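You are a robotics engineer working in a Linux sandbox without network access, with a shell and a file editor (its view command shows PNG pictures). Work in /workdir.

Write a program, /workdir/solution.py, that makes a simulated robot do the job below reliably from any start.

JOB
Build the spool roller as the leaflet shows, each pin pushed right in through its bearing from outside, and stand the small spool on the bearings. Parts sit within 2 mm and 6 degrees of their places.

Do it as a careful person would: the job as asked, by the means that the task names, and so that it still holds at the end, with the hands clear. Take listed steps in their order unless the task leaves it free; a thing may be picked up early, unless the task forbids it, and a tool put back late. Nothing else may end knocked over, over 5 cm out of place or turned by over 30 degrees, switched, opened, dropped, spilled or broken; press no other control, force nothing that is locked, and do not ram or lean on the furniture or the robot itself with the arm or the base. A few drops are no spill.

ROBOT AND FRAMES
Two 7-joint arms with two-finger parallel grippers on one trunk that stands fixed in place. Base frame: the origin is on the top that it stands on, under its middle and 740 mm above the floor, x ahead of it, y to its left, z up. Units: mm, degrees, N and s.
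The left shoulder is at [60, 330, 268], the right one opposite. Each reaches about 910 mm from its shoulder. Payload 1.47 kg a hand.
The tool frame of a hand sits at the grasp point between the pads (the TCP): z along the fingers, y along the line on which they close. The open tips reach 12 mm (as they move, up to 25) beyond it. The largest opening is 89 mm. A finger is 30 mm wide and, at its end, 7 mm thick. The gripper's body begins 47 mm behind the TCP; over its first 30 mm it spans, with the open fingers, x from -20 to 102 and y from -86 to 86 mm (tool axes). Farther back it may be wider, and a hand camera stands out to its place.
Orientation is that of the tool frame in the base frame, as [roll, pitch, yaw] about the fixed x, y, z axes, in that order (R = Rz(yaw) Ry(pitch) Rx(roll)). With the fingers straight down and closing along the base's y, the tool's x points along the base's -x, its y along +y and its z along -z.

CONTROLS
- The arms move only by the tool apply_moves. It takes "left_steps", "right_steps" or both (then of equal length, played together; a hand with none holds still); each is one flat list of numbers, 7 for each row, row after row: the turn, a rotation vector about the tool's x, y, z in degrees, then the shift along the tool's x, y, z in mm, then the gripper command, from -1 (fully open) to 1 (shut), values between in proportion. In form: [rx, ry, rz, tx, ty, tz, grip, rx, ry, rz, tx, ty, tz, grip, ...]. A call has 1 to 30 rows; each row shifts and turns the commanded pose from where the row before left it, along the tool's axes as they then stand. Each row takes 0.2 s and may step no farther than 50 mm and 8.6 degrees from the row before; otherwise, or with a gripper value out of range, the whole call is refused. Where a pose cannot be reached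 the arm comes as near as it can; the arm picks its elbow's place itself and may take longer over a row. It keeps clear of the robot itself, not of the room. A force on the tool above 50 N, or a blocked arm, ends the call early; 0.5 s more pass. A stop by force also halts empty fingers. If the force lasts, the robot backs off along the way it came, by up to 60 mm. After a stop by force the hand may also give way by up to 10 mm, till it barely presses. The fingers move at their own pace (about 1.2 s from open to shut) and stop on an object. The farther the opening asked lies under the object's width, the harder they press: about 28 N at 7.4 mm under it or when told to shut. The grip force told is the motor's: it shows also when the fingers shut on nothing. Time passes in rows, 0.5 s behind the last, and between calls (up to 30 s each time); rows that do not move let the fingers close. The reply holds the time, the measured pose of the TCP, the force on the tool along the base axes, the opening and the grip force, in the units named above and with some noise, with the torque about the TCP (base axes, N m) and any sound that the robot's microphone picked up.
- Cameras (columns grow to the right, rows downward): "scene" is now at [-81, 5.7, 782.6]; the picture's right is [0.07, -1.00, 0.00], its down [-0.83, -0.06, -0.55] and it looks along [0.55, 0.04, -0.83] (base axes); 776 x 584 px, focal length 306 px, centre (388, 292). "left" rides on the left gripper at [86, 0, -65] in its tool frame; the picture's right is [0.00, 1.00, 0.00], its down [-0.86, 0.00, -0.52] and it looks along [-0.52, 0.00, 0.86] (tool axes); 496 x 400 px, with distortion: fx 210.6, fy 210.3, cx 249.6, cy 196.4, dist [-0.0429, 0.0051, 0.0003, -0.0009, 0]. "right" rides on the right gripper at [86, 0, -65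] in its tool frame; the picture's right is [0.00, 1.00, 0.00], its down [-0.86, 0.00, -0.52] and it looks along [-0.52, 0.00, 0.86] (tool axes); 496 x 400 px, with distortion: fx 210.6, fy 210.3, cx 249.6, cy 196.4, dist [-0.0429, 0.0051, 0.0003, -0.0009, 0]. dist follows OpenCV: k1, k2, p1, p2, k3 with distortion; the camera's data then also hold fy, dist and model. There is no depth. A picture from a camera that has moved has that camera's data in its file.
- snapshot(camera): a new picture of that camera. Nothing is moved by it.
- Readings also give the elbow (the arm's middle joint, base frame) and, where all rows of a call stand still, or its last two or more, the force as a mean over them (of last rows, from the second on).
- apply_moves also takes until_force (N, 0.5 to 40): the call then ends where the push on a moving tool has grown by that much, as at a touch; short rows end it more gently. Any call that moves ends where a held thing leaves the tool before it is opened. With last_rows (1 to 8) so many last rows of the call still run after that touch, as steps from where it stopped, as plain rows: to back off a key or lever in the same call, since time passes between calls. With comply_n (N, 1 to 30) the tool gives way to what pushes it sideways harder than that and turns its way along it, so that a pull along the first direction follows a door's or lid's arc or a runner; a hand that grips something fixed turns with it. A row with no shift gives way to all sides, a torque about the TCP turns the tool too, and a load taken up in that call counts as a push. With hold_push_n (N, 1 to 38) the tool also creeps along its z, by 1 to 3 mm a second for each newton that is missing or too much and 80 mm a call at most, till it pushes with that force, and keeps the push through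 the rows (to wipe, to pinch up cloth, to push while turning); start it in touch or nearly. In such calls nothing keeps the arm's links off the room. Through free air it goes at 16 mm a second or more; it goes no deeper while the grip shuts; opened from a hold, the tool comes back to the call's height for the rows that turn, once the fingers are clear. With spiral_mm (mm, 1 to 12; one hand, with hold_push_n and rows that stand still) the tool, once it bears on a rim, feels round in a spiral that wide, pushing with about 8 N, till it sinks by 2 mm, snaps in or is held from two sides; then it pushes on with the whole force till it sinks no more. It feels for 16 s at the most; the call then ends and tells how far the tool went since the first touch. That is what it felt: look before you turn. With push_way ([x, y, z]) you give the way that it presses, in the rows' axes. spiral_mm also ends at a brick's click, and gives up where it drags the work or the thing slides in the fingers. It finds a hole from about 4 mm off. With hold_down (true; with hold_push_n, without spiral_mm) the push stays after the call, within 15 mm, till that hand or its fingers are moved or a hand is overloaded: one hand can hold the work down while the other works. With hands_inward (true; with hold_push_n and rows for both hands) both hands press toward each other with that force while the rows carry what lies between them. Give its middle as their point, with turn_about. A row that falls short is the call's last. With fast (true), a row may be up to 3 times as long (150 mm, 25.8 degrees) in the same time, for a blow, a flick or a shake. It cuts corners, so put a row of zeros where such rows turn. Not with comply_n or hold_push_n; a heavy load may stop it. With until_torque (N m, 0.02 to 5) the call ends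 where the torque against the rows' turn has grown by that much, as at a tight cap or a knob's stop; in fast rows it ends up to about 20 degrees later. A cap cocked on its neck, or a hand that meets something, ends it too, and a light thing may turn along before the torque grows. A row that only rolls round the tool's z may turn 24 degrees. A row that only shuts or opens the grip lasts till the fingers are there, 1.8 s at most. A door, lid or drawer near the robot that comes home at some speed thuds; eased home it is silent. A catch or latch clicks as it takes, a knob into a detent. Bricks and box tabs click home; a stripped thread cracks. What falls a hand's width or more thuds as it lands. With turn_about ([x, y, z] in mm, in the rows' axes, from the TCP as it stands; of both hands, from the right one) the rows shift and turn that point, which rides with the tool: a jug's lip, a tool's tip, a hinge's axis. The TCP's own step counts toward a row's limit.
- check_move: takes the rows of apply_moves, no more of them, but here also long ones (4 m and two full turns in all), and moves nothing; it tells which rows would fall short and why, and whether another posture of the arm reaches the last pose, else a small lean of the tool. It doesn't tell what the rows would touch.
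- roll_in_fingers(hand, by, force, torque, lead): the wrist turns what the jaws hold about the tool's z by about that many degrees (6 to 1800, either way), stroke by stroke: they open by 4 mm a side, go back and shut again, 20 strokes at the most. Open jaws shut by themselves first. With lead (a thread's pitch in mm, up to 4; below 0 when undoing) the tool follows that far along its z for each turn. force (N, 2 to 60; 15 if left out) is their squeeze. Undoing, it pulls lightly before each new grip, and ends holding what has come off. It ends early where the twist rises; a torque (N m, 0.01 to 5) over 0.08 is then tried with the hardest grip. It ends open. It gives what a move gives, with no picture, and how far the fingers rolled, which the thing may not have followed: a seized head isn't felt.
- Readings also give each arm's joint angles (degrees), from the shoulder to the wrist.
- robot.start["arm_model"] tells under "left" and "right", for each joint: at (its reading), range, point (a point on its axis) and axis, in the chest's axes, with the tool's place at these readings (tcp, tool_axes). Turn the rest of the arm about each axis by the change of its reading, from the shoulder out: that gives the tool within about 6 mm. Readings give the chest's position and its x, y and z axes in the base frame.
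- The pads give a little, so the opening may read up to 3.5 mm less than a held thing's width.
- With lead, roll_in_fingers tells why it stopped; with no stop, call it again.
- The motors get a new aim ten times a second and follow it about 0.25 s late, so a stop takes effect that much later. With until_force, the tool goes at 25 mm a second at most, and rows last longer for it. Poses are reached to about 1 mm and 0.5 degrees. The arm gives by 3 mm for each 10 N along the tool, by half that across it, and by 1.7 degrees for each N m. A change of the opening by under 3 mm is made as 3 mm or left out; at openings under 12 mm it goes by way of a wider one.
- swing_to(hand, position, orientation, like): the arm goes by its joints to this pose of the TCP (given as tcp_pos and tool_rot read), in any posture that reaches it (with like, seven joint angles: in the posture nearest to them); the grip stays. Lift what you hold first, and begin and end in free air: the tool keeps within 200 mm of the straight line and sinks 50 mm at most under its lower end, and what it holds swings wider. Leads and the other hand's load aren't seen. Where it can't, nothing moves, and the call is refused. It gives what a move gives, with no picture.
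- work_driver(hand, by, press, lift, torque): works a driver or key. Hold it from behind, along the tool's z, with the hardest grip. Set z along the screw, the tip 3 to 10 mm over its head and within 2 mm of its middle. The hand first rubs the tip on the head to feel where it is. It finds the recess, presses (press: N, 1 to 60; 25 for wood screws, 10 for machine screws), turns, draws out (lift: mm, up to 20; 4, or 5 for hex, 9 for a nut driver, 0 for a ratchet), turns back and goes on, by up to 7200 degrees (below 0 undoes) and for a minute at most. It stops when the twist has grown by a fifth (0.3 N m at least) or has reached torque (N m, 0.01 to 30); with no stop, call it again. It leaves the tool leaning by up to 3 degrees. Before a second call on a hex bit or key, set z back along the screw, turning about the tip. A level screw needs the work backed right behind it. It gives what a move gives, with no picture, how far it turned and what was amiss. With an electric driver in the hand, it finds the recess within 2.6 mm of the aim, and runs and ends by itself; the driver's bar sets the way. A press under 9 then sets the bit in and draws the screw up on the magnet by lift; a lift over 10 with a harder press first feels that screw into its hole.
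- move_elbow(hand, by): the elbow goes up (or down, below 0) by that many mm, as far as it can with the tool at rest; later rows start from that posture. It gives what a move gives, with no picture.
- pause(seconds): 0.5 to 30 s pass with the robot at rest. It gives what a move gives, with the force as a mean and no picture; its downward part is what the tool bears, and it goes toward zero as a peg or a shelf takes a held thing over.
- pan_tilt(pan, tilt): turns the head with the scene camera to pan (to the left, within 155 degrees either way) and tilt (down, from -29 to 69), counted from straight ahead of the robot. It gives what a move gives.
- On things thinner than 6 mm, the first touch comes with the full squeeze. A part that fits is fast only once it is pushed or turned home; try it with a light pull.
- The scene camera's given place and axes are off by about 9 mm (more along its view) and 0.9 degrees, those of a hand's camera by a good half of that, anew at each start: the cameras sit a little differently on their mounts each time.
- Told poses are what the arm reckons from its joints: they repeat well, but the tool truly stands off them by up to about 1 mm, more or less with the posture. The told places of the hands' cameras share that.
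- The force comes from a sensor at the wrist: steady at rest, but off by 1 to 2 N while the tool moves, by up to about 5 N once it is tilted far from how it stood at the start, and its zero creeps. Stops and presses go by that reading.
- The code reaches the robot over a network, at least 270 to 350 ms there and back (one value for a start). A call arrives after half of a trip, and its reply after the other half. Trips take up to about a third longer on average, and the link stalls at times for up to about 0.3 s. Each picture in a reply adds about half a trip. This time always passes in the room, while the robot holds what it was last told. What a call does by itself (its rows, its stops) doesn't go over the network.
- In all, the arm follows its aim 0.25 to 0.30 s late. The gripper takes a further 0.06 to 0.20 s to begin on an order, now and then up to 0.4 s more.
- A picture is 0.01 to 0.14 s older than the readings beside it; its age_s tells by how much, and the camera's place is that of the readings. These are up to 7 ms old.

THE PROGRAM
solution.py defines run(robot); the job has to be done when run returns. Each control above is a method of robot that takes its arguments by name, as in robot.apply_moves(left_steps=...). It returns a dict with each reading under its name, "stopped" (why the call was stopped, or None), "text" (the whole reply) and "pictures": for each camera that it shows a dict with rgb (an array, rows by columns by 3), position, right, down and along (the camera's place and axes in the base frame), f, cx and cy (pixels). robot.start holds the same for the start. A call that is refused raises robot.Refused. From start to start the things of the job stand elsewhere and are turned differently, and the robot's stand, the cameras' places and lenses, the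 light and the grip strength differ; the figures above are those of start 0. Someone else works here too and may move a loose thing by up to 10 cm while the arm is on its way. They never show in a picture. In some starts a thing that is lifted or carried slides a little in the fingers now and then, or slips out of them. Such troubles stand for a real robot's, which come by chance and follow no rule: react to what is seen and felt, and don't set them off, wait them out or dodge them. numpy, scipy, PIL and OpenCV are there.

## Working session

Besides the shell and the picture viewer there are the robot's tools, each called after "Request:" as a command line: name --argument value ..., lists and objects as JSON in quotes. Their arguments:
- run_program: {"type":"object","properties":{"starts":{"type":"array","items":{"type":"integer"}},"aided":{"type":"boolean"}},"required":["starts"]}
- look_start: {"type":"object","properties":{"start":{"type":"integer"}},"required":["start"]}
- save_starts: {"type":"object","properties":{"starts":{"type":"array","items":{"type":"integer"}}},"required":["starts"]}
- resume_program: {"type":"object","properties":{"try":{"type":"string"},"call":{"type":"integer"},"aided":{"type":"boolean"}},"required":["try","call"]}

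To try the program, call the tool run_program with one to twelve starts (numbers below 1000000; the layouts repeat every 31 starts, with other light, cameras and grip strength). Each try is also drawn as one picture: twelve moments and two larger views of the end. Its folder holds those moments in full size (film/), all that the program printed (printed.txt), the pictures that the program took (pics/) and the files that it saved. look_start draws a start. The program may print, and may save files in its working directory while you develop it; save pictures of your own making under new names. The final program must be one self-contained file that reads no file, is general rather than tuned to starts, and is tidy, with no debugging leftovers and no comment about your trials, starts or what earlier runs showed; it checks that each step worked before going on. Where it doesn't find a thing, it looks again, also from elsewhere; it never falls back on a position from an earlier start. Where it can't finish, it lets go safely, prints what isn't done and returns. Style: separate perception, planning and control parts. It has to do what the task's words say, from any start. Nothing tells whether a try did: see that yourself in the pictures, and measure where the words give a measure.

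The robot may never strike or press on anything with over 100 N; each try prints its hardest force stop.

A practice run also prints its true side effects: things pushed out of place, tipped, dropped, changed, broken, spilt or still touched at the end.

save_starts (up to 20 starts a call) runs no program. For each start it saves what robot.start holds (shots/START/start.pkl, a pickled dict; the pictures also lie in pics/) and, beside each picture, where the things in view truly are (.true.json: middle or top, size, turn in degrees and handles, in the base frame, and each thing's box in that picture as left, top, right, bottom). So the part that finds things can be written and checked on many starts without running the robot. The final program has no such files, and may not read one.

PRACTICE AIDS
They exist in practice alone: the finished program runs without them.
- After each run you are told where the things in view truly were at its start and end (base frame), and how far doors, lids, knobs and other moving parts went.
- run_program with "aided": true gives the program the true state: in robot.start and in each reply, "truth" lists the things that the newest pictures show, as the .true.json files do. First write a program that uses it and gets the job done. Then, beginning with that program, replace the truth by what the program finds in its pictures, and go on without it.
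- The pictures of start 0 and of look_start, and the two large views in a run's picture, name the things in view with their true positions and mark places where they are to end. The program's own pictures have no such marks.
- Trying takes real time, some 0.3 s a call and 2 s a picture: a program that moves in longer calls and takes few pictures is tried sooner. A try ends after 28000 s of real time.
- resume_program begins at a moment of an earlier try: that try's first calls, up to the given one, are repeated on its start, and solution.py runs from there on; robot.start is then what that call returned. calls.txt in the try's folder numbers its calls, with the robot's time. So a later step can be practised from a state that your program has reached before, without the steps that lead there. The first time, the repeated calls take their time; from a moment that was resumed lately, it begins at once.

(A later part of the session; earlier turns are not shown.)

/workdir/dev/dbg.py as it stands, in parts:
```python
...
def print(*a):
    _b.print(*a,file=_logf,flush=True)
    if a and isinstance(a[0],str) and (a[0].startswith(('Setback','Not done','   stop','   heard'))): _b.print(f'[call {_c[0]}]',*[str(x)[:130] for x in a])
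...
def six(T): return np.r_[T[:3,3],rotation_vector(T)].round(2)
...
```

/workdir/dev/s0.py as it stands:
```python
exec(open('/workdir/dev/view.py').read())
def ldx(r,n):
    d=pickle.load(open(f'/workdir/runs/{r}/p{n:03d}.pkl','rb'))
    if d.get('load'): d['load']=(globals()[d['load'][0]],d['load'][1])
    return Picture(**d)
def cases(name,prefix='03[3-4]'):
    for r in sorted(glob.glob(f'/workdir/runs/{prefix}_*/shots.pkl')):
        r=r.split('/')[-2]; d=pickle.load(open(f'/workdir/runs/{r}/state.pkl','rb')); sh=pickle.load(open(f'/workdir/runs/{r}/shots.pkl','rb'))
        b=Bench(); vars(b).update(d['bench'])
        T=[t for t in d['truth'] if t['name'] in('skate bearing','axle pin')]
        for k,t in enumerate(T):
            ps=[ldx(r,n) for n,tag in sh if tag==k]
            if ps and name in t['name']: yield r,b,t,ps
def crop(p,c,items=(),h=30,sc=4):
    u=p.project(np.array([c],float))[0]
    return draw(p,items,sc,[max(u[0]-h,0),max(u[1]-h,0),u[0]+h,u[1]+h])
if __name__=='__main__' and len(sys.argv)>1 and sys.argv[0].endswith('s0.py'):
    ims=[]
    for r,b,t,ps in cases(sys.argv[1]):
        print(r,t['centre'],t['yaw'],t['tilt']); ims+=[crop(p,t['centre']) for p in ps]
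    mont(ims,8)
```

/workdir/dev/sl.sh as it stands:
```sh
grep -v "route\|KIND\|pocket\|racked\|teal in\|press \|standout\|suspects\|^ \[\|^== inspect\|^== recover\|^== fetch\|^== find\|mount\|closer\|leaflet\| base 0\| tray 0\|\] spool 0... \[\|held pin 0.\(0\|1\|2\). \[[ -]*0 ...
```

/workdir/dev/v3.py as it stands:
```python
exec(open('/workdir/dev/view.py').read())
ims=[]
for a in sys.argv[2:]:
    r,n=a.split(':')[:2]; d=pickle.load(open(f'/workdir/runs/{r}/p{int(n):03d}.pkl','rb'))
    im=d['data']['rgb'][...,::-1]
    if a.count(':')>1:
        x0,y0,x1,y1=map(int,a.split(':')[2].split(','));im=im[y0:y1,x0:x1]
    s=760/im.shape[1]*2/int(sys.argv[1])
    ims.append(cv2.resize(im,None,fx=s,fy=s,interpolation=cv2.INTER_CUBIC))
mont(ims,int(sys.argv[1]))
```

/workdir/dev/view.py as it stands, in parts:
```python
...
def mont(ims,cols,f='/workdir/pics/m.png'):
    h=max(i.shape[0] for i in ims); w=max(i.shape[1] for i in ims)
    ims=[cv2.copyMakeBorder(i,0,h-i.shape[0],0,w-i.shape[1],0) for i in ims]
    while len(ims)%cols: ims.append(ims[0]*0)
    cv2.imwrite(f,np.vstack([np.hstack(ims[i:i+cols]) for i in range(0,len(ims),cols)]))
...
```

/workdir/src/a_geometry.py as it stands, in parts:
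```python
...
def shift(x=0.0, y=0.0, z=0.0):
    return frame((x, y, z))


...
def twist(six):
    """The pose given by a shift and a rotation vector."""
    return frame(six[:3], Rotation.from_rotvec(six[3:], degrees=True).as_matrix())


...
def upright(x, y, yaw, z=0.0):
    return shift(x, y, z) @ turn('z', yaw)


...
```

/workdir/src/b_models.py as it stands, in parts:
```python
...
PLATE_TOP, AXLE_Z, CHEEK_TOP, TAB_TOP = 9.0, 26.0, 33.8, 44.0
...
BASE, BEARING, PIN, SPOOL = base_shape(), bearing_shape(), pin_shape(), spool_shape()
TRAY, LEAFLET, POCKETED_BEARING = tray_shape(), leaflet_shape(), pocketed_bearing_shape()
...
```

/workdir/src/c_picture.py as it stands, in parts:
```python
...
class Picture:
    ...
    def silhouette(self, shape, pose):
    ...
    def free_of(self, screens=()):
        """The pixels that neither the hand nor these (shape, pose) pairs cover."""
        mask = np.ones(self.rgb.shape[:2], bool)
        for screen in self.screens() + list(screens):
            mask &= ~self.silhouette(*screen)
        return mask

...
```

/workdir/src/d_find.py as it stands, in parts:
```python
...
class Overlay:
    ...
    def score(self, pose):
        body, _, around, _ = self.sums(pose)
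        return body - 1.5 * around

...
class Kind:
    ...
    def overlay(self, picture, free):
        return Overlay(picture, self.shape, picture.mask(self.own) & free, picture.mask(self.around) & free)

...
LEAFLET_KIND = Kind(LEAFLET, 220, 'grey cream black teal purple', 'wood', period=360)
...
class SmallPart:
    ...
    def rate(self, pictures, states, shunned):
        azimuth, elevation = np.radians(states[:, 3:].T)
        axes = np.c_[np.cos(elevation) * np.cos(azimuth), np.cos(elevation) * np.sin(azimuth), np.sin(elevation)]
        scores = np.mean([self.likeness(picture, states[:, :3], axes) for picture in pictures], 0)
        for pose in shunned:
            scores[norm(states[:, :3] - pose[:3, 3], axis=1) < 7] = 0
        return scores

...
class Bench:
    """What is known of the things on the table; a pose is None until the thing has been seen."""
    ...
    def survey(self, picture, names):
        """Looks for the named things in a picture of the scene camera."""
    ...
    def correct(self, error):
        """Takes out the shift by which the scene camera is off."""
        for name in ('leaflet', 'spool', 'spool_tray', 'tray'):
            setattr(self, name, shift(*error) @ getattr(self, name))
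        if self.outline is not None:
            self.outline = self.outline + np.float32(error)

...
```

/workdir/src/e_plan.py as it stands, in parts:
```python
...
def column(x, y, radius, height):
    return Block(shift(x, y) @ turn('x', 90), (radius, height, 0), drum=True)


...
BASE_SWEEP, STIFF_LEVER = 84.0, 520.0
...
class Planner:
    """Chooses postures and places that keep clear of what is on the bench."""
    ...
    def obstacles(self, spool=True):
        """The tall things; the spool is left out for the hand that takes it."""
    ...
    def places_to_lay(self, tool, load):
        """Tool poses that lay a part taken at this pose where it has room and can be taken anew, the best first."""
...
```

View /workdir/pics/m.png

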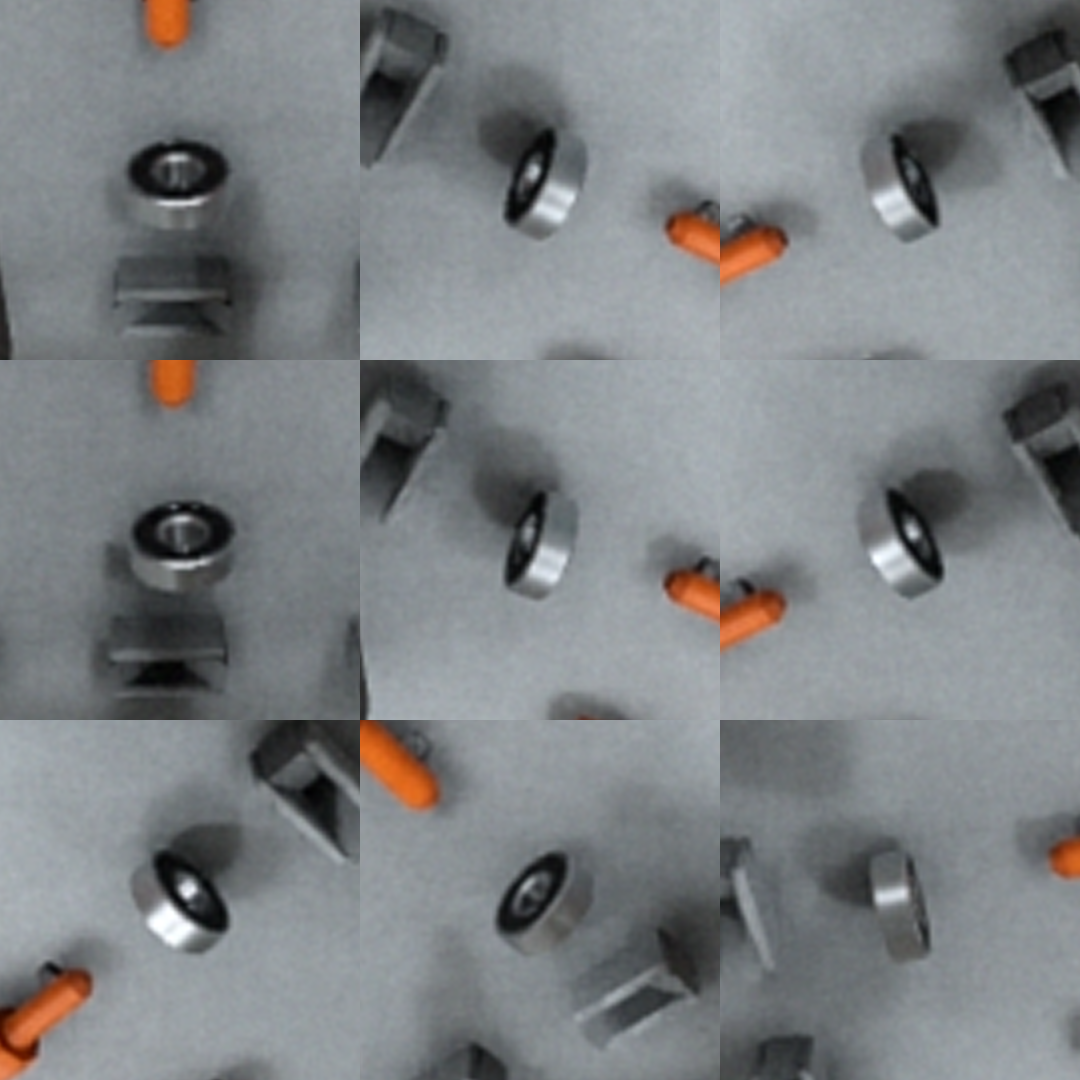

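```bash
cd /workdir && grep -n "leaflet\|\] spool 0\|\] tray\|\] base " runs/039_start59/log.txt | cut -c1-200; grep -n "route left" runs/039_start59/log.txt | cut -c1-200; ls runs/039_start59 | head; ls runs/039_start59/film; sed -n 470,500p runs/039_start59/calls.txt | cut -c1-200
```

```text
1:   [p1] leaflet 0.92 [241.08  66.79   0.     0.     0.    88.36]
5:   [p2] leaflet 0.91 [241.08  66.33   0.     0.     0.    87.76]
6:   [p2] base 0.94 [490.31  85.31   0.     0.     0.    98.81]
7:   [p2] spool 0.85 [472.5  382.62  75.5    0.     0.    81.19]
8:   [p2] tray 0.95 [ 456.25 -182.19    0.      0.      0.     89.87]
3:   [p1] route left [440. 380. 340. 180.   0.   0.] [ -7.54 -18.44   0.04 117.24   0.01  81.2   -7.51] [0 0]
9:   [p2] route left [571.96  20.   130.   151.23 -40.52  62.64] [ 29.75  20.37   4.19 133.5   11.15 -19.15  -8.97] [0 0]
11:   [p3] route left [580.     0.   130.   166.3   -0.    68.88] [ 30.58  21.61   5.46 115.85 -83.98  26.05 108.79] [0 0]
14:   [p4] route left [440. 380. 340. 180.   0.   0.] [ -7.54 -18.44   0.04 117.24   0.01  81.2   -7.51] [0 0]
991:   [p90] route left [ 178.19 -310.26  150.     31.26  177.27    0.  ] [  63.     42.78   25.38   72.13  -18.18   68.98 -111.09] [0 0]
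993:   [p90] route left [ 121.81 -289.74  150.    177.27  -31.26   -0.  ] [ 66.16  36.08  24.57  82.8  -15.74  64.53  73.36] [0 0]
994:   [p90] route left [ 160.26 -271.81  150.    103.24 -147.45   -0.  ] [ 61.43  33.37  24.82  87.11 -15.04  62.84 -20.47] [0 0]
995:   [p90] route left [ 178.19 -310.26  150.     31.26  177.27    0.  ] [  49.35   50.96   50.45   70.7   -38.32   75.01 -101.77] [0 0]
996:   [p90] route left [ 139.74 -328.19  150.    147.45  103.24    0.  ] [ 67.    46.12  26.56  66.83 -19.89  71.35 162.71] [0 0]
1068:   [p90] route left [528.85 -36.26  85.    31.26 177.27   0.  ] [  38.01   32.9    -0.04   95.82    0.02   51.28 -162.04] [ 0 40]
1069:   [p91] route left [ 551.12  -62.8    85.    137.89 -115.7    -0.  ] [ 38.66  39.38  -0.01  85.     0.01  55.62 -41.36] [40 40]
1070:   [p92] route left [562.97 -30.25  85.   169.14  61.56   0.  ] [35.62 37.37 -0.03 88.39  0.02 54.24 75.59] [40 40]
1143:   [p93] route left [440. 380. 340. 180.   0.   0.] [ -7.54 -18.44   0.04 117.24   0.01  81.2   -7.51] [40  0]
1150:   [p96] route left [570. 150. 150. 180.  -0.  -0.] [ 19.47  17.97  -0.03 107.18   0.01  54.86  19.43] [0 0]
1221:   [p97] route left [440. 380. 340. 180.   0.   0.] [ -7.54 -18.44   0.04 117.24   0.01  81.2   -7.51] [0 0]
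1300:   [p103] route left [540. 380. 340. 180.   0.   0.] [ 76.03  10.16 -88.56  97.43  10.24  82.44 -13.88] [0 0]
1375:   [p106] route left [424.02 285.   150.   173.87  46.59   0.  ] [  6.98 -13.46   0.05 144.88   0.01  48.59  37.02] [ 0 40]
1440:   [p107] route left [554.29 281.6   85.   155.88 -90.    -0.  ] [  5.62  16.52  -0.03 121.4    0.01  42.09 -54.42] [90 40]
1441:   [p108] route left [563.98 302.39  85.   179.32  15.69   0.  ] [  3.16  17.83  -0.03 119.48   0.01  42.7   13.12] [40 40]
1442:   [p109] route left [ 524.29  298.92   85.      0.   -180.     -0.  ] [ 42.07  14.81 -38.72 128.2   14.1   41.02 173.55] None
1443:   [p109] route left [ 524.29  298.92   85.      0.   -180.     -0.  ] [ -34.35   14.79   38.63  128.2   -14.06   41.02 -165.96] [220  40]
1446:   [p110] route left [577.02 280.72 150.   169.14  61.56   0.  ] [  5.48  14.17  -0.05 112.53   0.01  53.31  45.43] [ 40 150]
1511:   [p111] route left [440. 380. 340. 180.   0.   0.] [ -7.54 -18.44   0.04 117.24   0.01  81.2   -7.51] [0 0]
1589:   [p115] route left [433.39 425.71  85.    23.49 178.46   0.  ] [-14.91  -1.51   0.51 145.31   0.02  36.21 150.59] [  0 150]
1590:   [p116] route left [440. 380. 340. 180.   0.   0.] [ -7.54 -18.44   0.04 117.24   0.01  81.2   -7.51] [150   0]
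1591:   [p116] route left [440. 380. 340. 180.   0.   0.] [ 144.26   20.39 -156.82  117.13    7.96   81.82  -15.01] [0 0]
1672:   [p119] route left [421.81 460.26 150.   177.27 -31.26  -0.  ] [-19.87 -10.     0.07 141.51   0.01  48.49 -39.81] [ 0 90]
1746:   [p120] route left [519.67 278.01  85.   166.3  -68.88  -0.  ] [  6.5   11.12  -0.05 129.11   0.01  39.78 -38.56] [90 90]
1747:   [p121] route left [ 505.53  272.15   85.    127.28 -127.28   -0.  ] [  7.46   8.98  -0.07 132.04   0.01  38.98 -82.62] [40 40]
1750:   [p122] route left [594.79 420.46 150.   137.89 115.7    0.  ] [ -9.57  18.26  -0.05 106.77   0.01  54.98  70.38] [90  0]
1827:   [p123] route left [401.95 465.91  85.    76.07 163.14   0.  ] [-21.85  -4.56   0.16 148.78   0.02  35.79 108.29] [40 90]
1828:   [p124] route left [394.88 452.33  85.     7.85 179.83   0.  ] [-20.2   -6.63   0.11 151.04   0.02  35.6  154.9 ] [40 40]
1831:   [p125] route left [ 330.  450.  150.    0. -180.   -0.] [-24.   -29.08   0.01 157.64   0.01  51.45 156.01] [40  0]
1908:   [p126] route left [ 701.21  516.83   85.      0.   -180.     -0.  ] [-16.23  48.16  -0.04  69.89   0.03  61.96 163.73] [ 0 40]
1909:   [p127] route left [ 714.37  498.04   85.    103.24 -147.45   -0.  ] [   0.23   52.83  -24.68   65.73   21.41   65.69 -134.46] [40 40]
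1910:   [p128] route left [714.37 535.63  85.   103.24 147.45   0.  ] [ -2.82  56.24 -26.94  60.29  23.9   68.4   82.14] [40 40]
1913:   [p129] route left [ 144.79  479.54  150.    137.89 -115.7    -0.  ] [ -60.45  -68.79    0.    175.82    0.01   72.97 -140.45] [ 0 90]
1992:   [p130] route left [440. 380. 340. 180.   0.   0.] [ -7.54 -18.44   0.04 117.24   0.01  81.2   -7.51] [150   0]
1993:   [p130] route left [440. 380. 340. 180.   0.   0.] [ 122.52   25.51 -140.5   116.71   15.99   83.76  -22.61] [0 0]
1997:   [p130] route left [440. 380. 340. 180.   0.   0.] [ 102.2    35.82 -128.81  115.68   27.13   88.81  -33.18] [0 0]
1999:   [p130] route left [440. 380. 340. 180.   0.   0.] [ 122.52   25.51 -140.5   116.71   15.99   83.76  -22.61] [0 0]
2004:   [p130] route left [440. 460. 340. 180.   0.   0.] [ 104.31   23.42 -134.04  113.49   16.71   83.56  -34.12] [0 0]
2007:   [p130] route left [540. 380. 340. 180.   0.   0.] [ 76.03  10.16 -88.56  97.43  10.24  82.44 -13.88] [0 0]
2010:   [p130] route left [421.81 589.74 150.   177.27  31.26   0.  ] [-35.17   1.2   -0.49 129.24   0.01  49.57 -15.68] [0 0]
2099:   [p131] route left [472.76 707.12  85.   177.27  31.26   0.  ] [-21.85  28.73 -23.08 105.52  14.54  48.65 -32.07] [ 0 40]
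2100:   [p132] route left [438.65 713.14  85.    61.56 169.14   0.  ] [-22.6   25.47 -24.74 110.83  14.32  46.69  84.88] [40 40]
2101:   [p133] route left [ 450.49  680.59   85.    115.7  -137.89   -0.  ] [ -17.33   23.3   -26.25  114.34   14.21   45.44 -151.78] [40 40]
2104:   [p134] route left [615.   574.02 150.    90.   155.88   0.  ] [-23.71  30.32  -0.04  88.59   0.02  61.1   96.24] [40  0]
2194:   [p135] route left [266.53 717.1   85.    90.   155.88   0.  ] [-11.33  11.63 -50.57 133.94  14.17  39.49  47.65] [ 0 40]
2195:   [p136] route left [ 260.14  688.31   85.     54.13 -171.67   -0.  ] [ 11.99   9.22 -72.31 139.9   14.31  38.15 143.56] [40 40]
2196:   [p137] route left [296.53 699.78  85.   180.    -0.    -0.  ] [ -6.86  11.64 -50.51 133.92  14.16  39.49 -67.81] [40 40]
2199:   [p138] route left [319.28 577.02 150.    76.07 163.14   0.  ] [-43.66 -15.19   0.04 146.49   0.01  48.71  86.37] [40  0]
2292:   [p139] route left [ 278.79  691.03   85.     61.56 -169.14   -0.  ] [  3.5   10.03 -61.99 137.47  14.25  38.66 150.66] [ 0 40]
2293:   [p140] route left [312.91 697.04  85.   177.27 -31.26  -0.  ] [ -8.67  12.39 -46.87 132.47  14.14  39.86 -85.81] [40 40]
2294:   [p141] route left [290.64 723.58  85.   115.7  137.89   0.  ] [-17.85  13.66 -42.07 130.17  14.11  40.47  30.07] [40 40]
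2297:   [p142] route left [127.02 619.28 150.   169.14 -61.56  -0.  ] [  54.67   41.24 -132.62  155.46   34.03   60.09 -144.68] [90 40]
2395:   [p143] route left [282.32 700.42  85.   169.14 -61.56  -0.  ] [  -4.05   10.92  -54.84  135.4    14.2    39.13 -109.5 ] [90 90]
2396:   [p144] route left [270.47 732.97  85.   137.89 115.7    0.  ] [-19.97  13.47 -42.72 130.52  14.11  40.37   7.27] [40 40]
2397:   [p145] route left [ 248.2   706.44   85.     31.26 -177.27   -0.  ] [ -0.11   9.93 -63.01 137.73  14.25  38.61 126.  ] [40 40]
2403:   [p146] route left [440. 380. 340. 180.   0.   0.] [ -7.54 -18.44   0.04 117.24   0.01  81.2   -7.51] [40  0]
calls.txt
film
film.png
log.txt
p001.pkl
p002.pkl
p003.pkl
p004.pkl
p005.pkl
p006.pkl
00_0s.png
01_42s.png
02_93s.png
03_147s.png
04_237s.png
05_371s.png
06_517s.png
07_677s.png
08_834s.png
09_1027s.png
10_1267s.png
11_1521s.png
470 828.8 s pause
471 829.1 s snapshot
472 830.7 s apply_moves
473 834.1 s swing_to
474 835.4 s apply_moves
475 836.7 s pause
476 837.1 s snapshot
477 838.7 s apply_moves
478 844.3 s swing_to
479 845.6 s apply_moves
480 847.0 s pause
481 847.3 s snapshot
482 849.2 s apply_moves
483 854.5 s swing_to
484 855.8 s apply_moves
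485 857.1 s pause
486 857.5 s snapshot
487 859.0 s apply_moves
488 864.7 s swing_to
489 866.0 s apply_moves
490 867.4 s pause
491 867.8 s snapshot
492 869.3 s apply_moves
493 872.7 s swing_to
494 874.0 s apply_moves
495 875.4 s pause
496 875.7 s snapshot
497 879.1 s swing_to
498 881.3 s apply_moves
499 885.4 s swing_to
500 886.7 s apply_moves
```

```bash
cd /workdir && cat > /tmp/a.py <<'EOF'
exec(open('/workdir/dev/s0.py').read().split("if __name__")[0])
F=sorted(glob.glob('/workdir/runs/039_start59/film/*'))
ims=[cv2.resize(cv2.imread(f)[230:450,200:520],None,fx=1.6,fy=1.6) for f in F[6:12]]
mont(ims,3)
L=upright(246,64,89)
for n in range(60,165):
    p=ldx('039_start59',n)
    if p.tool is None: continue
    s=p.silhouette(LEAFLET,L)&p.free_of()
    if s.sum()<8000: continue
    ov=LEAFLET_KIND.overlay(p,p.free_of())
    sc=[ov.score(shift(x)@L) for x in (-8,0,8,17,25)]
    print(n,s.sum(),np.argmax(sc),np.round(np.array(sc)-max(sc)),six(p.tool)[:3])
EOF
python /tmp/a.py
```

```text
65 26188 1 [-4340.     0. -1100. -4439. -6018.] [ 391.4 -173.4   85.3]
67 29969 1 [ -9442.      0.  -2912.  -9762. -13204.] [ 413.9 -140.4   85.2]
75 49122 3 [-4948. -2018.  -653.     0.  -594.] [ 134.8 -124.1  150.1]
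79 27347 4 [-18570. -11447.  -4086.   -888.      0.] [427.2 130.6 149.7]
80 37411 4 [-9097. -7250. -4049.  -844.     0.] [372.1 -73.6  85.2]
81 10070 3 [-18966. -11564.  -4194.      0.  -1026.] [390.7 -60.8  85.5]
82 38132 3 [-33243. -24157. -10644.      0.  -2964.] [384.9 -38.1  85. ]
88 9289 3 [-8216. -7070. -4024.     0.  -289.] [522.1 -72.5  85. ]
104 9856 3 [-9758. -8154. -5024.     0.  -106.] [ 472.3 -163.7   85.4]
106 9846 4 [-13134. -11442.  -8334.  -3003.      0.] [ 489.7 -130.2   85.1]
115 45783 3 [-12358.  -6106.   -418.      0. -10364.] [323.  280.5 150.2]
120 8813 2 [-2268. -1411.     0.  -840. -1513.] [421.4 460.2 150.1]
121 8773 3 [-6493. -3832.  -815.     0.  -732.] [519.9 277.9  85.1]
126 11882 3 [-5468. -4689. -3277.     0.  -578.] [330.1 450.2 149.7]
149 13602 3 [-6297. -4010. -1659.     0.  -536.] [ 476.2 -184.3  200. ]
150 13584 4 [-4474. -2540. -1231.  -614.     0.] [ 456.2 -187.9  149.8]
154 21559 3 [-9818. -6928. -3362.     0.  -308.] [ 422.8 -169.   150.1]
155 16538 4 [-10302.  -8326.  -4478.   -154.      0.] [ 438.2 -177.3   85.2]
157 17999 4 [-19978. -16250. -11250.  -1932.      0.] [ 455.9 -143.5   85.2]
158 13281 4 [-13326. -11250.  -6928.  -1623.      0.] [ 450.3 -159.    63.5]
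161 14194 3 [-6112. -3644. -1192.     0.  -523.] [ 475.7 -184.   200. ]
162 33033 3 [-19516. -16011.  -8328.      0.  -1012.] [477.5 -23.1 150.3]
163 23604 3 [-18782. -15964. -10614.      0.  -1884.] [479.1  -7.2  85.5]
164 23222 3 [-12117.  -9420.  -3103.      0.    -77.] [474.  -45.2  85.1]
```

View /workdir/pics/m.png

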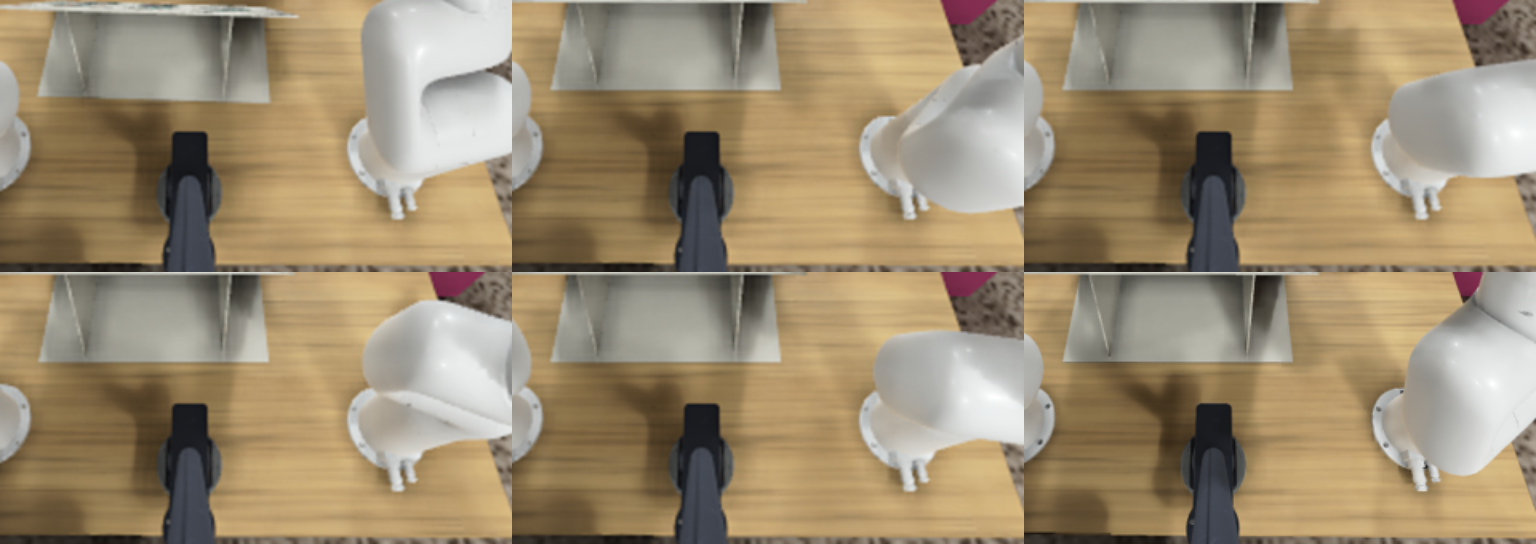

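```bash
cd /workdir && grep -n "p16[4-6]\]" runs/039_start59/log.txt | cut -c1-200 | tail; cat > /tmp/a.py <<'EOF'
exec(open('/workdir/dev/s0.py').read().split("if __name__")[0])
st=pickle.load(open('/workdir/shots/28/start.pkl','rb'))
b=Bench(); b.survey(ldx('039_start59',2),list(Bench.KINDS)); b.correct((8,0)); b.base=upright(498,61,0,1)
pl=Planner(st,b)
p=ldx('039_start59',166)
grip=twist(np.array([0,21.2,0,15.7,119.27,-119.27]))
tool=shift(z=-22)@p.tool
load=(BEARING,inv(grip))
print(six(tool),six(tool@load[1]))
G=pl.places_to_lay(tool,load)
among=pl.obstacles()+[column(*b.base[:2,3],BASE_SWEEP,TAB_TOP)]
m=pl.rate('right',[[shift(z=60)@g,g] for g in G],22,load,among)[0].max(1)
for g,mm in zip(G,m): print(six(g),mm.round())
print(b.outline)
EOF
python /tmp/a.py
```

```text
2548:   [p164] route right [501.57 -33.88  85.   177.27 -31.26  -0.  ] [ 33.84  22.15   0.02 112.93  -0.03  44.92  53.88] [40 40]
2549:   [p165] stray 1.00 0.79 [483.43 -30.1    3.72 -45.23  86.07] [483.7  -30.14   3.69 -45.54  88.79]
2551:   [p165] holds 702 52.00 right [   0.     21.2     0.     15.7   119.27 -119.27] 22.00 False 0.00 30.00
2552:   [p165] route right [483.7  -30.14  74.7  142.8  109.58   0.  ] [ 35.28  21.22   0.02 116.38  -0.03  42.4  -39.68] [40 40]
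2553:   [p166] closer 0.56 [-0.15  0.2   0.    0.    0.  ]
2554:   [p166] grasp [-0.04  0.47 -1.3   0.4   0.    0.  ] 22.10 [-0.3  0.6  0.8]
[483.5  -29.9   25.1  142.79 109.57   0.22] [483.55 -29.87   3.9   69.43 -69.33 -69.28]
[589.95 209.97  24.73 142.79 109.57   0.22] -1000.0
[589.95 210.01  24.73 173.8   46.57   0.19] -1000.0
[619.95 210.01  24.73 173.8   46.57   0.19] -1000.0
[619.95 209.97  24.73 142.79 109.57   0.22] -1000.0
[ 620.05  210.03   24.73  109.49 -142.69   -0.03] -1000.0
[619.97 210.05  24.73 178.35 -23.48   0.14] -1000.0
[619.95 240.01  24.73 173.8   46.57   0.19] -1000.0
[619.95 239.97  24.73 142.79 109.57   0.22] -1000.0
[ 620.05  240.03   24.73  109.49 -142.69   -0.03] -1000.0
[619.97 240.05  24.73 178.35 -23.48   0.14] -1000.0
[619.97 180.05  24.73 178.35 -23.48   0.14] -1000.0
[ 620.05  180.03   24.73  109.49 -142.69   -0.03] -1000.0
[619.95 179.97  24.73 142.79 109.57   0.22] -1000.0
[619.95 180.01  24.73 173.8   46.57   0.19] -1000.0
[ 620.05  270.03   24.73  109.49 -142.69   -0.03] -1000.0
[[ 714.7   683.28]
 [ 706.98  694.4 ]
 [ 684.18  699.8 ]
 [ 636.57  700.83]
 [ 284.69  702.6 ]
 [ 243.89  702.19]
 [  17.23  685.73]
 [ -68.66  637.33]
 [ -80.7   630.54]
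 [ -82.05  595.66]
 [ -87.96 -222.55]
 [ -89.44 -432.36]
 [ -89.44 -440.44]
 [ -89.46 -459.84]
 [ -89.47 -467.92]
 [ -89.47 -476.  ]
 [ -88.17 -481.41]
 [ -81.6  -484.27]
 [ -76.28 -484.94]
 [ -55.87 -487.12]
 [ 249.58 -490.97]
 [ 683.22 -492.93]
 [ 690.77 -486.65]
 [ 698.58 -223.27]
 [ 710.5   273.12]
 [ 714.55  493.8 ]
 [ 714.56  507.74]
 [ 714.65  613.62]]
```

```bash
cd /workdir && for s in 86 61 60; do echo "#### $s"; sh dev/sl.sh 039_start$s | grep -v "bearing 0\|bearing in 0.00" | cut -c1-130; done
```

```text
#### 86
== survey [] t 0.0 call 0
 [p7] work pose -inf 29.32 [469.78 -70.38 0. 0. 0. 0. ]
== move_base [[-73.0994406435255]] t 46.8 call 21
 [p8] grasp [ 0.34 0.12 -0.11 -0.17 0.07 0.13] 61.90 [-0.4 -0.1 0.1]
== fit_bearing [(-1, -1)] t 78.5 call 40
 [p11] grasp [ 0.08 0.12 0.3 0.1 0.3 -0.32] 7.10 [0. 0.1 0.2]
== fit_bearing [(-1, 1)] t 126.0 call 69
 [p16] grasp [ 0.46 -0.22 0.1 0.1 0. 0.03] 7.10 [-0.2 0. 0.3]
== fit_bearing [(1, -1)] t 175.1 call 99
 [p21] grasp [ 0.54 0.08 -0.1 0. -0. 0.1 ] 7.10 [0.1 0.3 0.1]
== fit_bearing [(1, 1)] t 225.5 call 128
 [p26] grasp [-0.24 -0.18 0.1 0. -0. -0.14] 6.80 [ 0.1 0.3 -0.1]
Setback: the pin is not where it was.
 [p37] stray 0.95 0.91
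 measured [ 433.5 -367.7 11.4 0.9 0. ] truth []
 [p37] holds 82 52.00 right [ 8. 0. 21.2 180. -0. -0. ] 7.60 False 0.00 15.60
 [p38] grasp [-0.02 -0.19 -0.21 -0.1 -0.1 0.01] 15.00 [ 0. -0.2 0.3]
Setback: the fingers shut to 15 mm on the pin.
 [p45] stray 0.96 0.92
 measured [ 433.5 -367.9 11.4 0.9 0. ] truth []
 [p45] holds 74 52.00 right [ 8. -0. 21.2 0. -180. -0. ] 7.60 False 0.00 15.60
 [p46] grasp [-0.47 -0.23 0.09 -0.3 -0.2 -0.1 ] 15.00 [0. 0.3 0. ]
Setback: the fingers shut to 15 mm on the pin.
 [p53] stray 0.95 0.90
 measured [ 433.5 -367.8 11.4 0.9 0. ] truth []
 [p53] holds 74 50.83 right [ 0. 0. 21.2 180. -0. -0. ] 15.00 False 1.17 23.00
 [p54] grasp [-0.34 0.03 0.19 -0.1 0.2 -0.1 ] 15.00 [0.2 0.1 0.2]
== put_down [] t 501.9 call 283
 [p58] stray 0.85 0.85
 measured [590.3 60.1 7.4 1. 0. ] truth []
 [p58] holds 224 72.00 right [-17. 0. 19.4 0. 180. 0. ] 15.00 True 0.00 23.00
 [p59] grasp [ 0.5 -0.09 0.19 -0.1 0. -0.03] 15.00 [0.1 0. 0.4]
== fit_pin [(-1, -1)] t 566.9 call 319
 [p61] pin in 0 0 11.31 [11.77 0.7 0.36 -0.06 0.15 0.5 ] [ 0.2 -0.4 0.4]
 [p64] grasp [-0.03 -0.05 0.1 -0. 0.1 0.11] 15.00 [ 0.2 -0.1 0.1]
== fit_pin [(1, -1)] t 657.6 call 367
 [p66] pin in 0 0 11.13 [10.54 -0.14 0.36 0.33 -0.1 -0.22] [ 0.7 -0.4 -0.4]
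 [p69] grasp [ 0.17 0.01 1. -0. 0.2 0.26] 15.00 [ 0.1 0.8 -0.3]
== fit_pin [(-1, 1)] t 751.7 call 419
 [p71] pin in 0 0 10.20 [ 9.73 0.87 0.72 -0.12 0.04 -0.29] [ 0.21 1. -0.3 ]
 stop 454 stopped in row 3 (left hand): the force on the tool passed its limit at 50 N (the readings are from after the stop); the
== move_base [(180, -180)] t 832.1 call 465
 [p74] grasp [ 0.23 -0.12 0.26 -0.25 0.06 0.17] 61.90 [0.3 0.2 0.2]
 [p77] grasp [0.18 0.36 0.5 0.3 0. 0.21] 15.00 [0.1 0.3 0.3]
== fit_pin [(-1, -1)] t 889.9 call 496
 [p79] pin in 0 0 11.64 [10.92 -0.02 0.17 -0.43 0.03 0.18] [ 0.1 -0. -0.1]
== stand_spool [] t 954.5 call 533
 [p81] grasp [-0.32 0.85 0.36 -0.21 -0. -0.17] 45.90 [ 0.3 1.1 -0.3]
 [p82] spool fit True 0.87 [-0.15 0.17 1.55 0.34 -0. -0.27]
 [p82] spool down [-0.08 -0.17 0.09 0.1 0.11 -0.07] [ 0.1 0.8 -2.6]
 [p83] spool fit False 0.93 [ 0.23 0.83 -1.05 -0.14 -0. -0.34]
 [p83] spool [-0.35 0.56 -0.42 -0. -0.1 -0.38]
#### 61
== survey [] t 0.0 call 0
 [p7] work pose -inf 27.81 [517.74 -61.09 0. 0. 0. 0. ]
== move_base [[77.74005583079844]] t 52.9 call 25
 [p8] grasp [-0.86 -0.06 0.55 0.03 0.12 -0.13] 62.00 [-0.9 -0.7 1.5]
== fit_bearing [(-1, -1)] t 87.0 call 44
 [p11] grasp [ 0.01 -0.14 0. -0.1 0.1 -0.34] 7.20 [ 0.4 -0.1 0.7]
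== fit_bearing [(-1, 1)] t 131.0 call 73
 [p16] grasp [-0.09 -0.13 -0.2 0.1 0.3 -0.05] 6.80 [ 0.1 -0.3 0.6]
== fit_bearing [(1, -1)] t 175.1 call 102
 [p21] grasp [-0.48 0.37 0.1 -0. -0. 0.03] 7.20 [ 0.4 -0.4 0.7]
== fit_bearing [(1, 1)] t 221.4 call 131
 [p26] grasp [ 0.12 0.33 -0.6 0.1 0.1 -0.01] 6.80 [ 0.2 -0.2 0.5]
 [p31] grasp [ 0.05 0.76 0.1 0. 0. -0.23] 14.80 [ 0. -0.5 0.5]
== fit_pin [(-1, -1)] t 295.5 call 172
 stop 175 stopped in row 2 (right hand): the held thing left the tool; the commanded pose is now the measured one
Setback: the right hand did not get there: stopped in row 2 (right hand): the held thing left the tool; the commanded pose is now 
== press_again [(-1, -1)] t 318.0 call 184
Setback: the fingers are not on the pin.
 [p37] grasp [-0.13 -0.2 0.3 0. -0.1 0.19] 14.80 [ 0.2 -0.1 0.4]
== fit_pin [(1, -1)] t 388.3 call 218
 [p39] pin in 0 0 11.58 [ 9.01 -1.29 0.66 0.29 0.38 0.24] [ 0.34 -1.32 -0.2 ]
 [p41] work pose 17.34 28.63 [548.06 -51.49 0. 0. 0. 0. ]
== move_base [[-4.429160489948018]] t 467.1 call 264
 [p42] grasp [-0.17 -0.19 0.48 -0.04 -0.27 0.02] 62.00 [-0.3 -0.9 1.2]
 [p49] stray 0.84 0.85
 measured [ 470.8 -145.5 7.4 -72.5 0. ] truth []
 [p49] holds 204 72.00 right [-17. 0. 19.4 0. 180. 0. ] 15.00 True 0.00 23.00
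 [p50] grasp [ 0.06 -0.5 -0.61 0. -0.1 0.01] 14.80 [ 0.1 -0.8 0.8]
== fit_pin [(-1, -1)] t 563.4 call 317
 [p52] pin in 0 0 11.52 [10.8 -0.26 0.04 -0.11 0.06 -0.22] [-0.09 -0.8 0.7 ]
 [p55] grasp [ 0.01 -0.24 0. -0.1 -0.3 -0.18] 14.80 [-0.2 -0.2 0.2]
== fit_pin [(-1, 1)] t 658.4 call 372
 [p57] pin in 0 0 11.50 [9.52 0.04 0.49 0.14 0.19 0.04] [-0.1 0. -0.1]
== move_base [(180, -180)] t 728.2 call 414
 [p60] grasp [ 0.14 -0.17 -0.11 0.02 0.08 -0.25] 62.00 [ 1.1 -0.2 0.7]
Setback: the pin is not where it was.
 [p69] stray 0.94 0.87
 measured [ 502.2 -364.8 11.4 -144.5 0. ] truth []
 [p69] holds 117 68.81 right [-11. 0. 19.4 0. 180. 0. ] 15.00 True 3.00 23.00
 [p70] grasp [ 0.1 -0.3 -0.11 -0. 0.1 0.04] 14.80 [ 0.1 -0.6 0.8]
== fit_pin [(-1, -1)] t 841.3 call 479
 [p72] pin in 0 0 11.71 [11.03 -0.44 0.43 -0.12 0.36 0.1 ] [ 0.41 -0.79 0.4 ]
== stand_spool [] t 912.6 call 521
 [p74] grasp [ 0.13 -0.11 0.65 -0.18 -0.3 -0.3 ] 46.00 [-0.3 -0.6 -0.3]
 [p75] spool fit True 0.79 [ 0.48 0.11 1.83 0.13 -0. -0.25]
 [p75] spool down [ 0.11 0.03 -0.38 -0.14 -0.05 0.01] [-0.8 -0.5 -2.5]
 [p76] spool fit False 0.93 [-0.44 -0.63 -0.47 -0.05 -0. 0.32]
 [p76] spool [-0.05 -0.36 0.09 0.08 0.05 -0.02]
#### 60
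== survey [] t 0.0 call 0
 [p8] work pose -24.42 29.93 [439.39 40.83 0. 0. 0. 0. ]
== move_base [[-31.35802380354157]] t 47.5 call 24
 [p9] grasp [-0.08 -0.03 0.42 0.21 -0.02 0.21] 62.10 [-1.8 -0.9 2.5]
== fit_bearing [(-1, -1)] t 76.5 call 43
 [p12] grasp [ 0.33 -0. 0.1 0.1 -0. -0.1 ] 7.20 [-0.1 -0.1 0.5]
== fit_bearing [(-1, 1)] t 118.5 call 72
 [p17] grasp [-0.34 0.12 0.7 -0.1 -0. 0.03] 7.20 [0.1 0.3 0.4]
== fit_bearing [(1, -1)] t 161.0 call 101
 [p22] grasp [ 0.05 -0.03 0.5 0.1 0. 0.17] 6.70 [-0.7 -1.3 0.8]
== fit_bearing [(1, 1)] t 208.7 call 130
 [p27] grasp [-0.34 -0.7 0.6 -0.4 0.1 0.06] 7.20 [ 0. -0.2 -0.2]
 stop 143 stopped in row 5 (left hand): the held thing left the tool; the commanded pose is now the measured one
Setback: the left hand did not get there: stopped in row 5 (left hand): the held thing left the tool; the commanded pose is now th
== fit_bearing [(1, 1)] t 252.1 call 152
 [p31] grasp [-0.05 0.04 0.6 0. -0. 0.32] 7.20 [ 0. -0.2 -0.2]
 [p36] grasp [-0.32 -0.19 0.1 -0.1 0.1 -0.05] 14.80 [-0.1 -0.4 0.7]
== fit_pin [(-1, -1)] t 334.8 call 195
 [p38] pin in 0 0 11.98 [ 9.75 0.3 0.09 -0.24 0.19 0.08] [-0.3 -0.2 -0.2]
 [p41] grasp [-0.23 -0.57 -0. -0. -0.1 -0.07] 14.80 [-0.4 0. 0. ]
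== fit_pin [(1, -1)] t 419.3 call 245
 [p43] pin in 0 0 11.62 [10.83 -1.02 0.8 0.13 0.25 0.23] [-0.4 0.11 -0.3 ]
 [p46] grasp [ 0.41 -0.1 -0.2 0.1 -0.3 0.01] 14.80 [-0.1 -0.1 0. ]
== fit_pin [(-1, 1)] t 507.6 call 296
 [p48] pin in 0 0 11.81 [11.03 -0.25 0.61 0.09 -0.15 0.08] [0. 0.2 0.2]
 [p51] grasp [ 0.3 -0.5 0.4 -0. -0. 0.07] 14.80 [ 0.3 -0.1 0. ]
== fit_pin [(1, 1)] t 598.6 call 347
 [p53] pin in 0 0 11.98 [11.32 0.26 0.17 -0.01 0.06 -0.28] [0.1 0. 0. ]
== stand_spool [] t 660.0 call 384
 [p55] grasp [ 1.2 -0.09 -0.18 0.04 -0.2 0.09] 46.10 [-0.7 -0.1 0. ]
 [p56] spool fit True 0.89 [ 0.02 0.04 1.46 -0.05 0. -0.15]
 [p56] spool down [ 1.03 0.12 -5.96 0.33 -0.04 0.34] [ 0.2 -0.3 -2.1]
Setback: the spool does not come down onto the bearings.
== stand_spool [] t 703.3 call 403
 [p57] spool fit True 0.86 [-0.08 0.08 -5.25 0.16 -0. -0.07]
 [p57] spool down [ 0.63 -0.2 -0.74 0. 0.22 -0.17] [ 0.2 0. -2.7]
 [p58] spool fit False 0.95 [ 0.28 0.33 -0.49 -0.11 -0. -0.02]
 [p58] spool [ 0.46 -0.14 -0.74 0.04 0.07 -0.26]
```

```bash
cd /workdir && grep -n "standout\|p3[2-5]\] BASE" runs/039_start61/log.txt | head -12 | cut -c1-160; python dev/v3.py 3 039_start61:32 039_start61:33 039_start61:34
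```

```text
164:   [p32] BASE_KIND 0.77 0.95 [518.22 -60.73  -0.46  -0.1   -0.02  -0.29]
169:   [p32] standout (-1, -1) 28.25 0.41 [-28.95   0.09   0.08   6.45   0.02  -0.03]
171:   [p33] BASE_KIND 0.81 0.94 [519.18 -60.9   -0.11  -0.04  -0.02  -0.33]
180:   [p33] standout (-1, -1) 28.50 0.44 [-3.17  0.05  0.01  7.23 -0.56  0.91]
183:   [p34] BASE_KIND 0.84 0.91 [518.27 -60.54   0.21   0.05   0.09  -0.17]
194:   [p35] BASE_KIND 0.77 0.94 [518.78 -68.18  -0.28   0.03   0.02   2.77]
199:   [p35] standout (-1, -1) 20.50 0.46 [-0.08 -0.01  0.01 -1.16 -0.    0.12]
247:   [p40] standout (-1, -1) 12.25 0.41 [-13.26  -0.18  -0.11   2.75  -0.15  -0.53]
248:   [p40] standout (1, -1) 0.50 0.75 [-0.07  0.03 -0.01 -4.12  0.06 -0.8 ]
259:   [p41] standout (-1, -1) 11.75 0.42 [-12.56   0.    -0.01   2.88  -0.05  -0.45]
260:   [p41] standout (1, -1) 0.00 0.55 [ 0.25  0.38 -0.06  2.93 -0.17 -0.28]
261:   [p41] standout (1, -1) -0.25 0.95 [-0.23  0.08 -0.21 -6.55 -0.35 -0.34]
```

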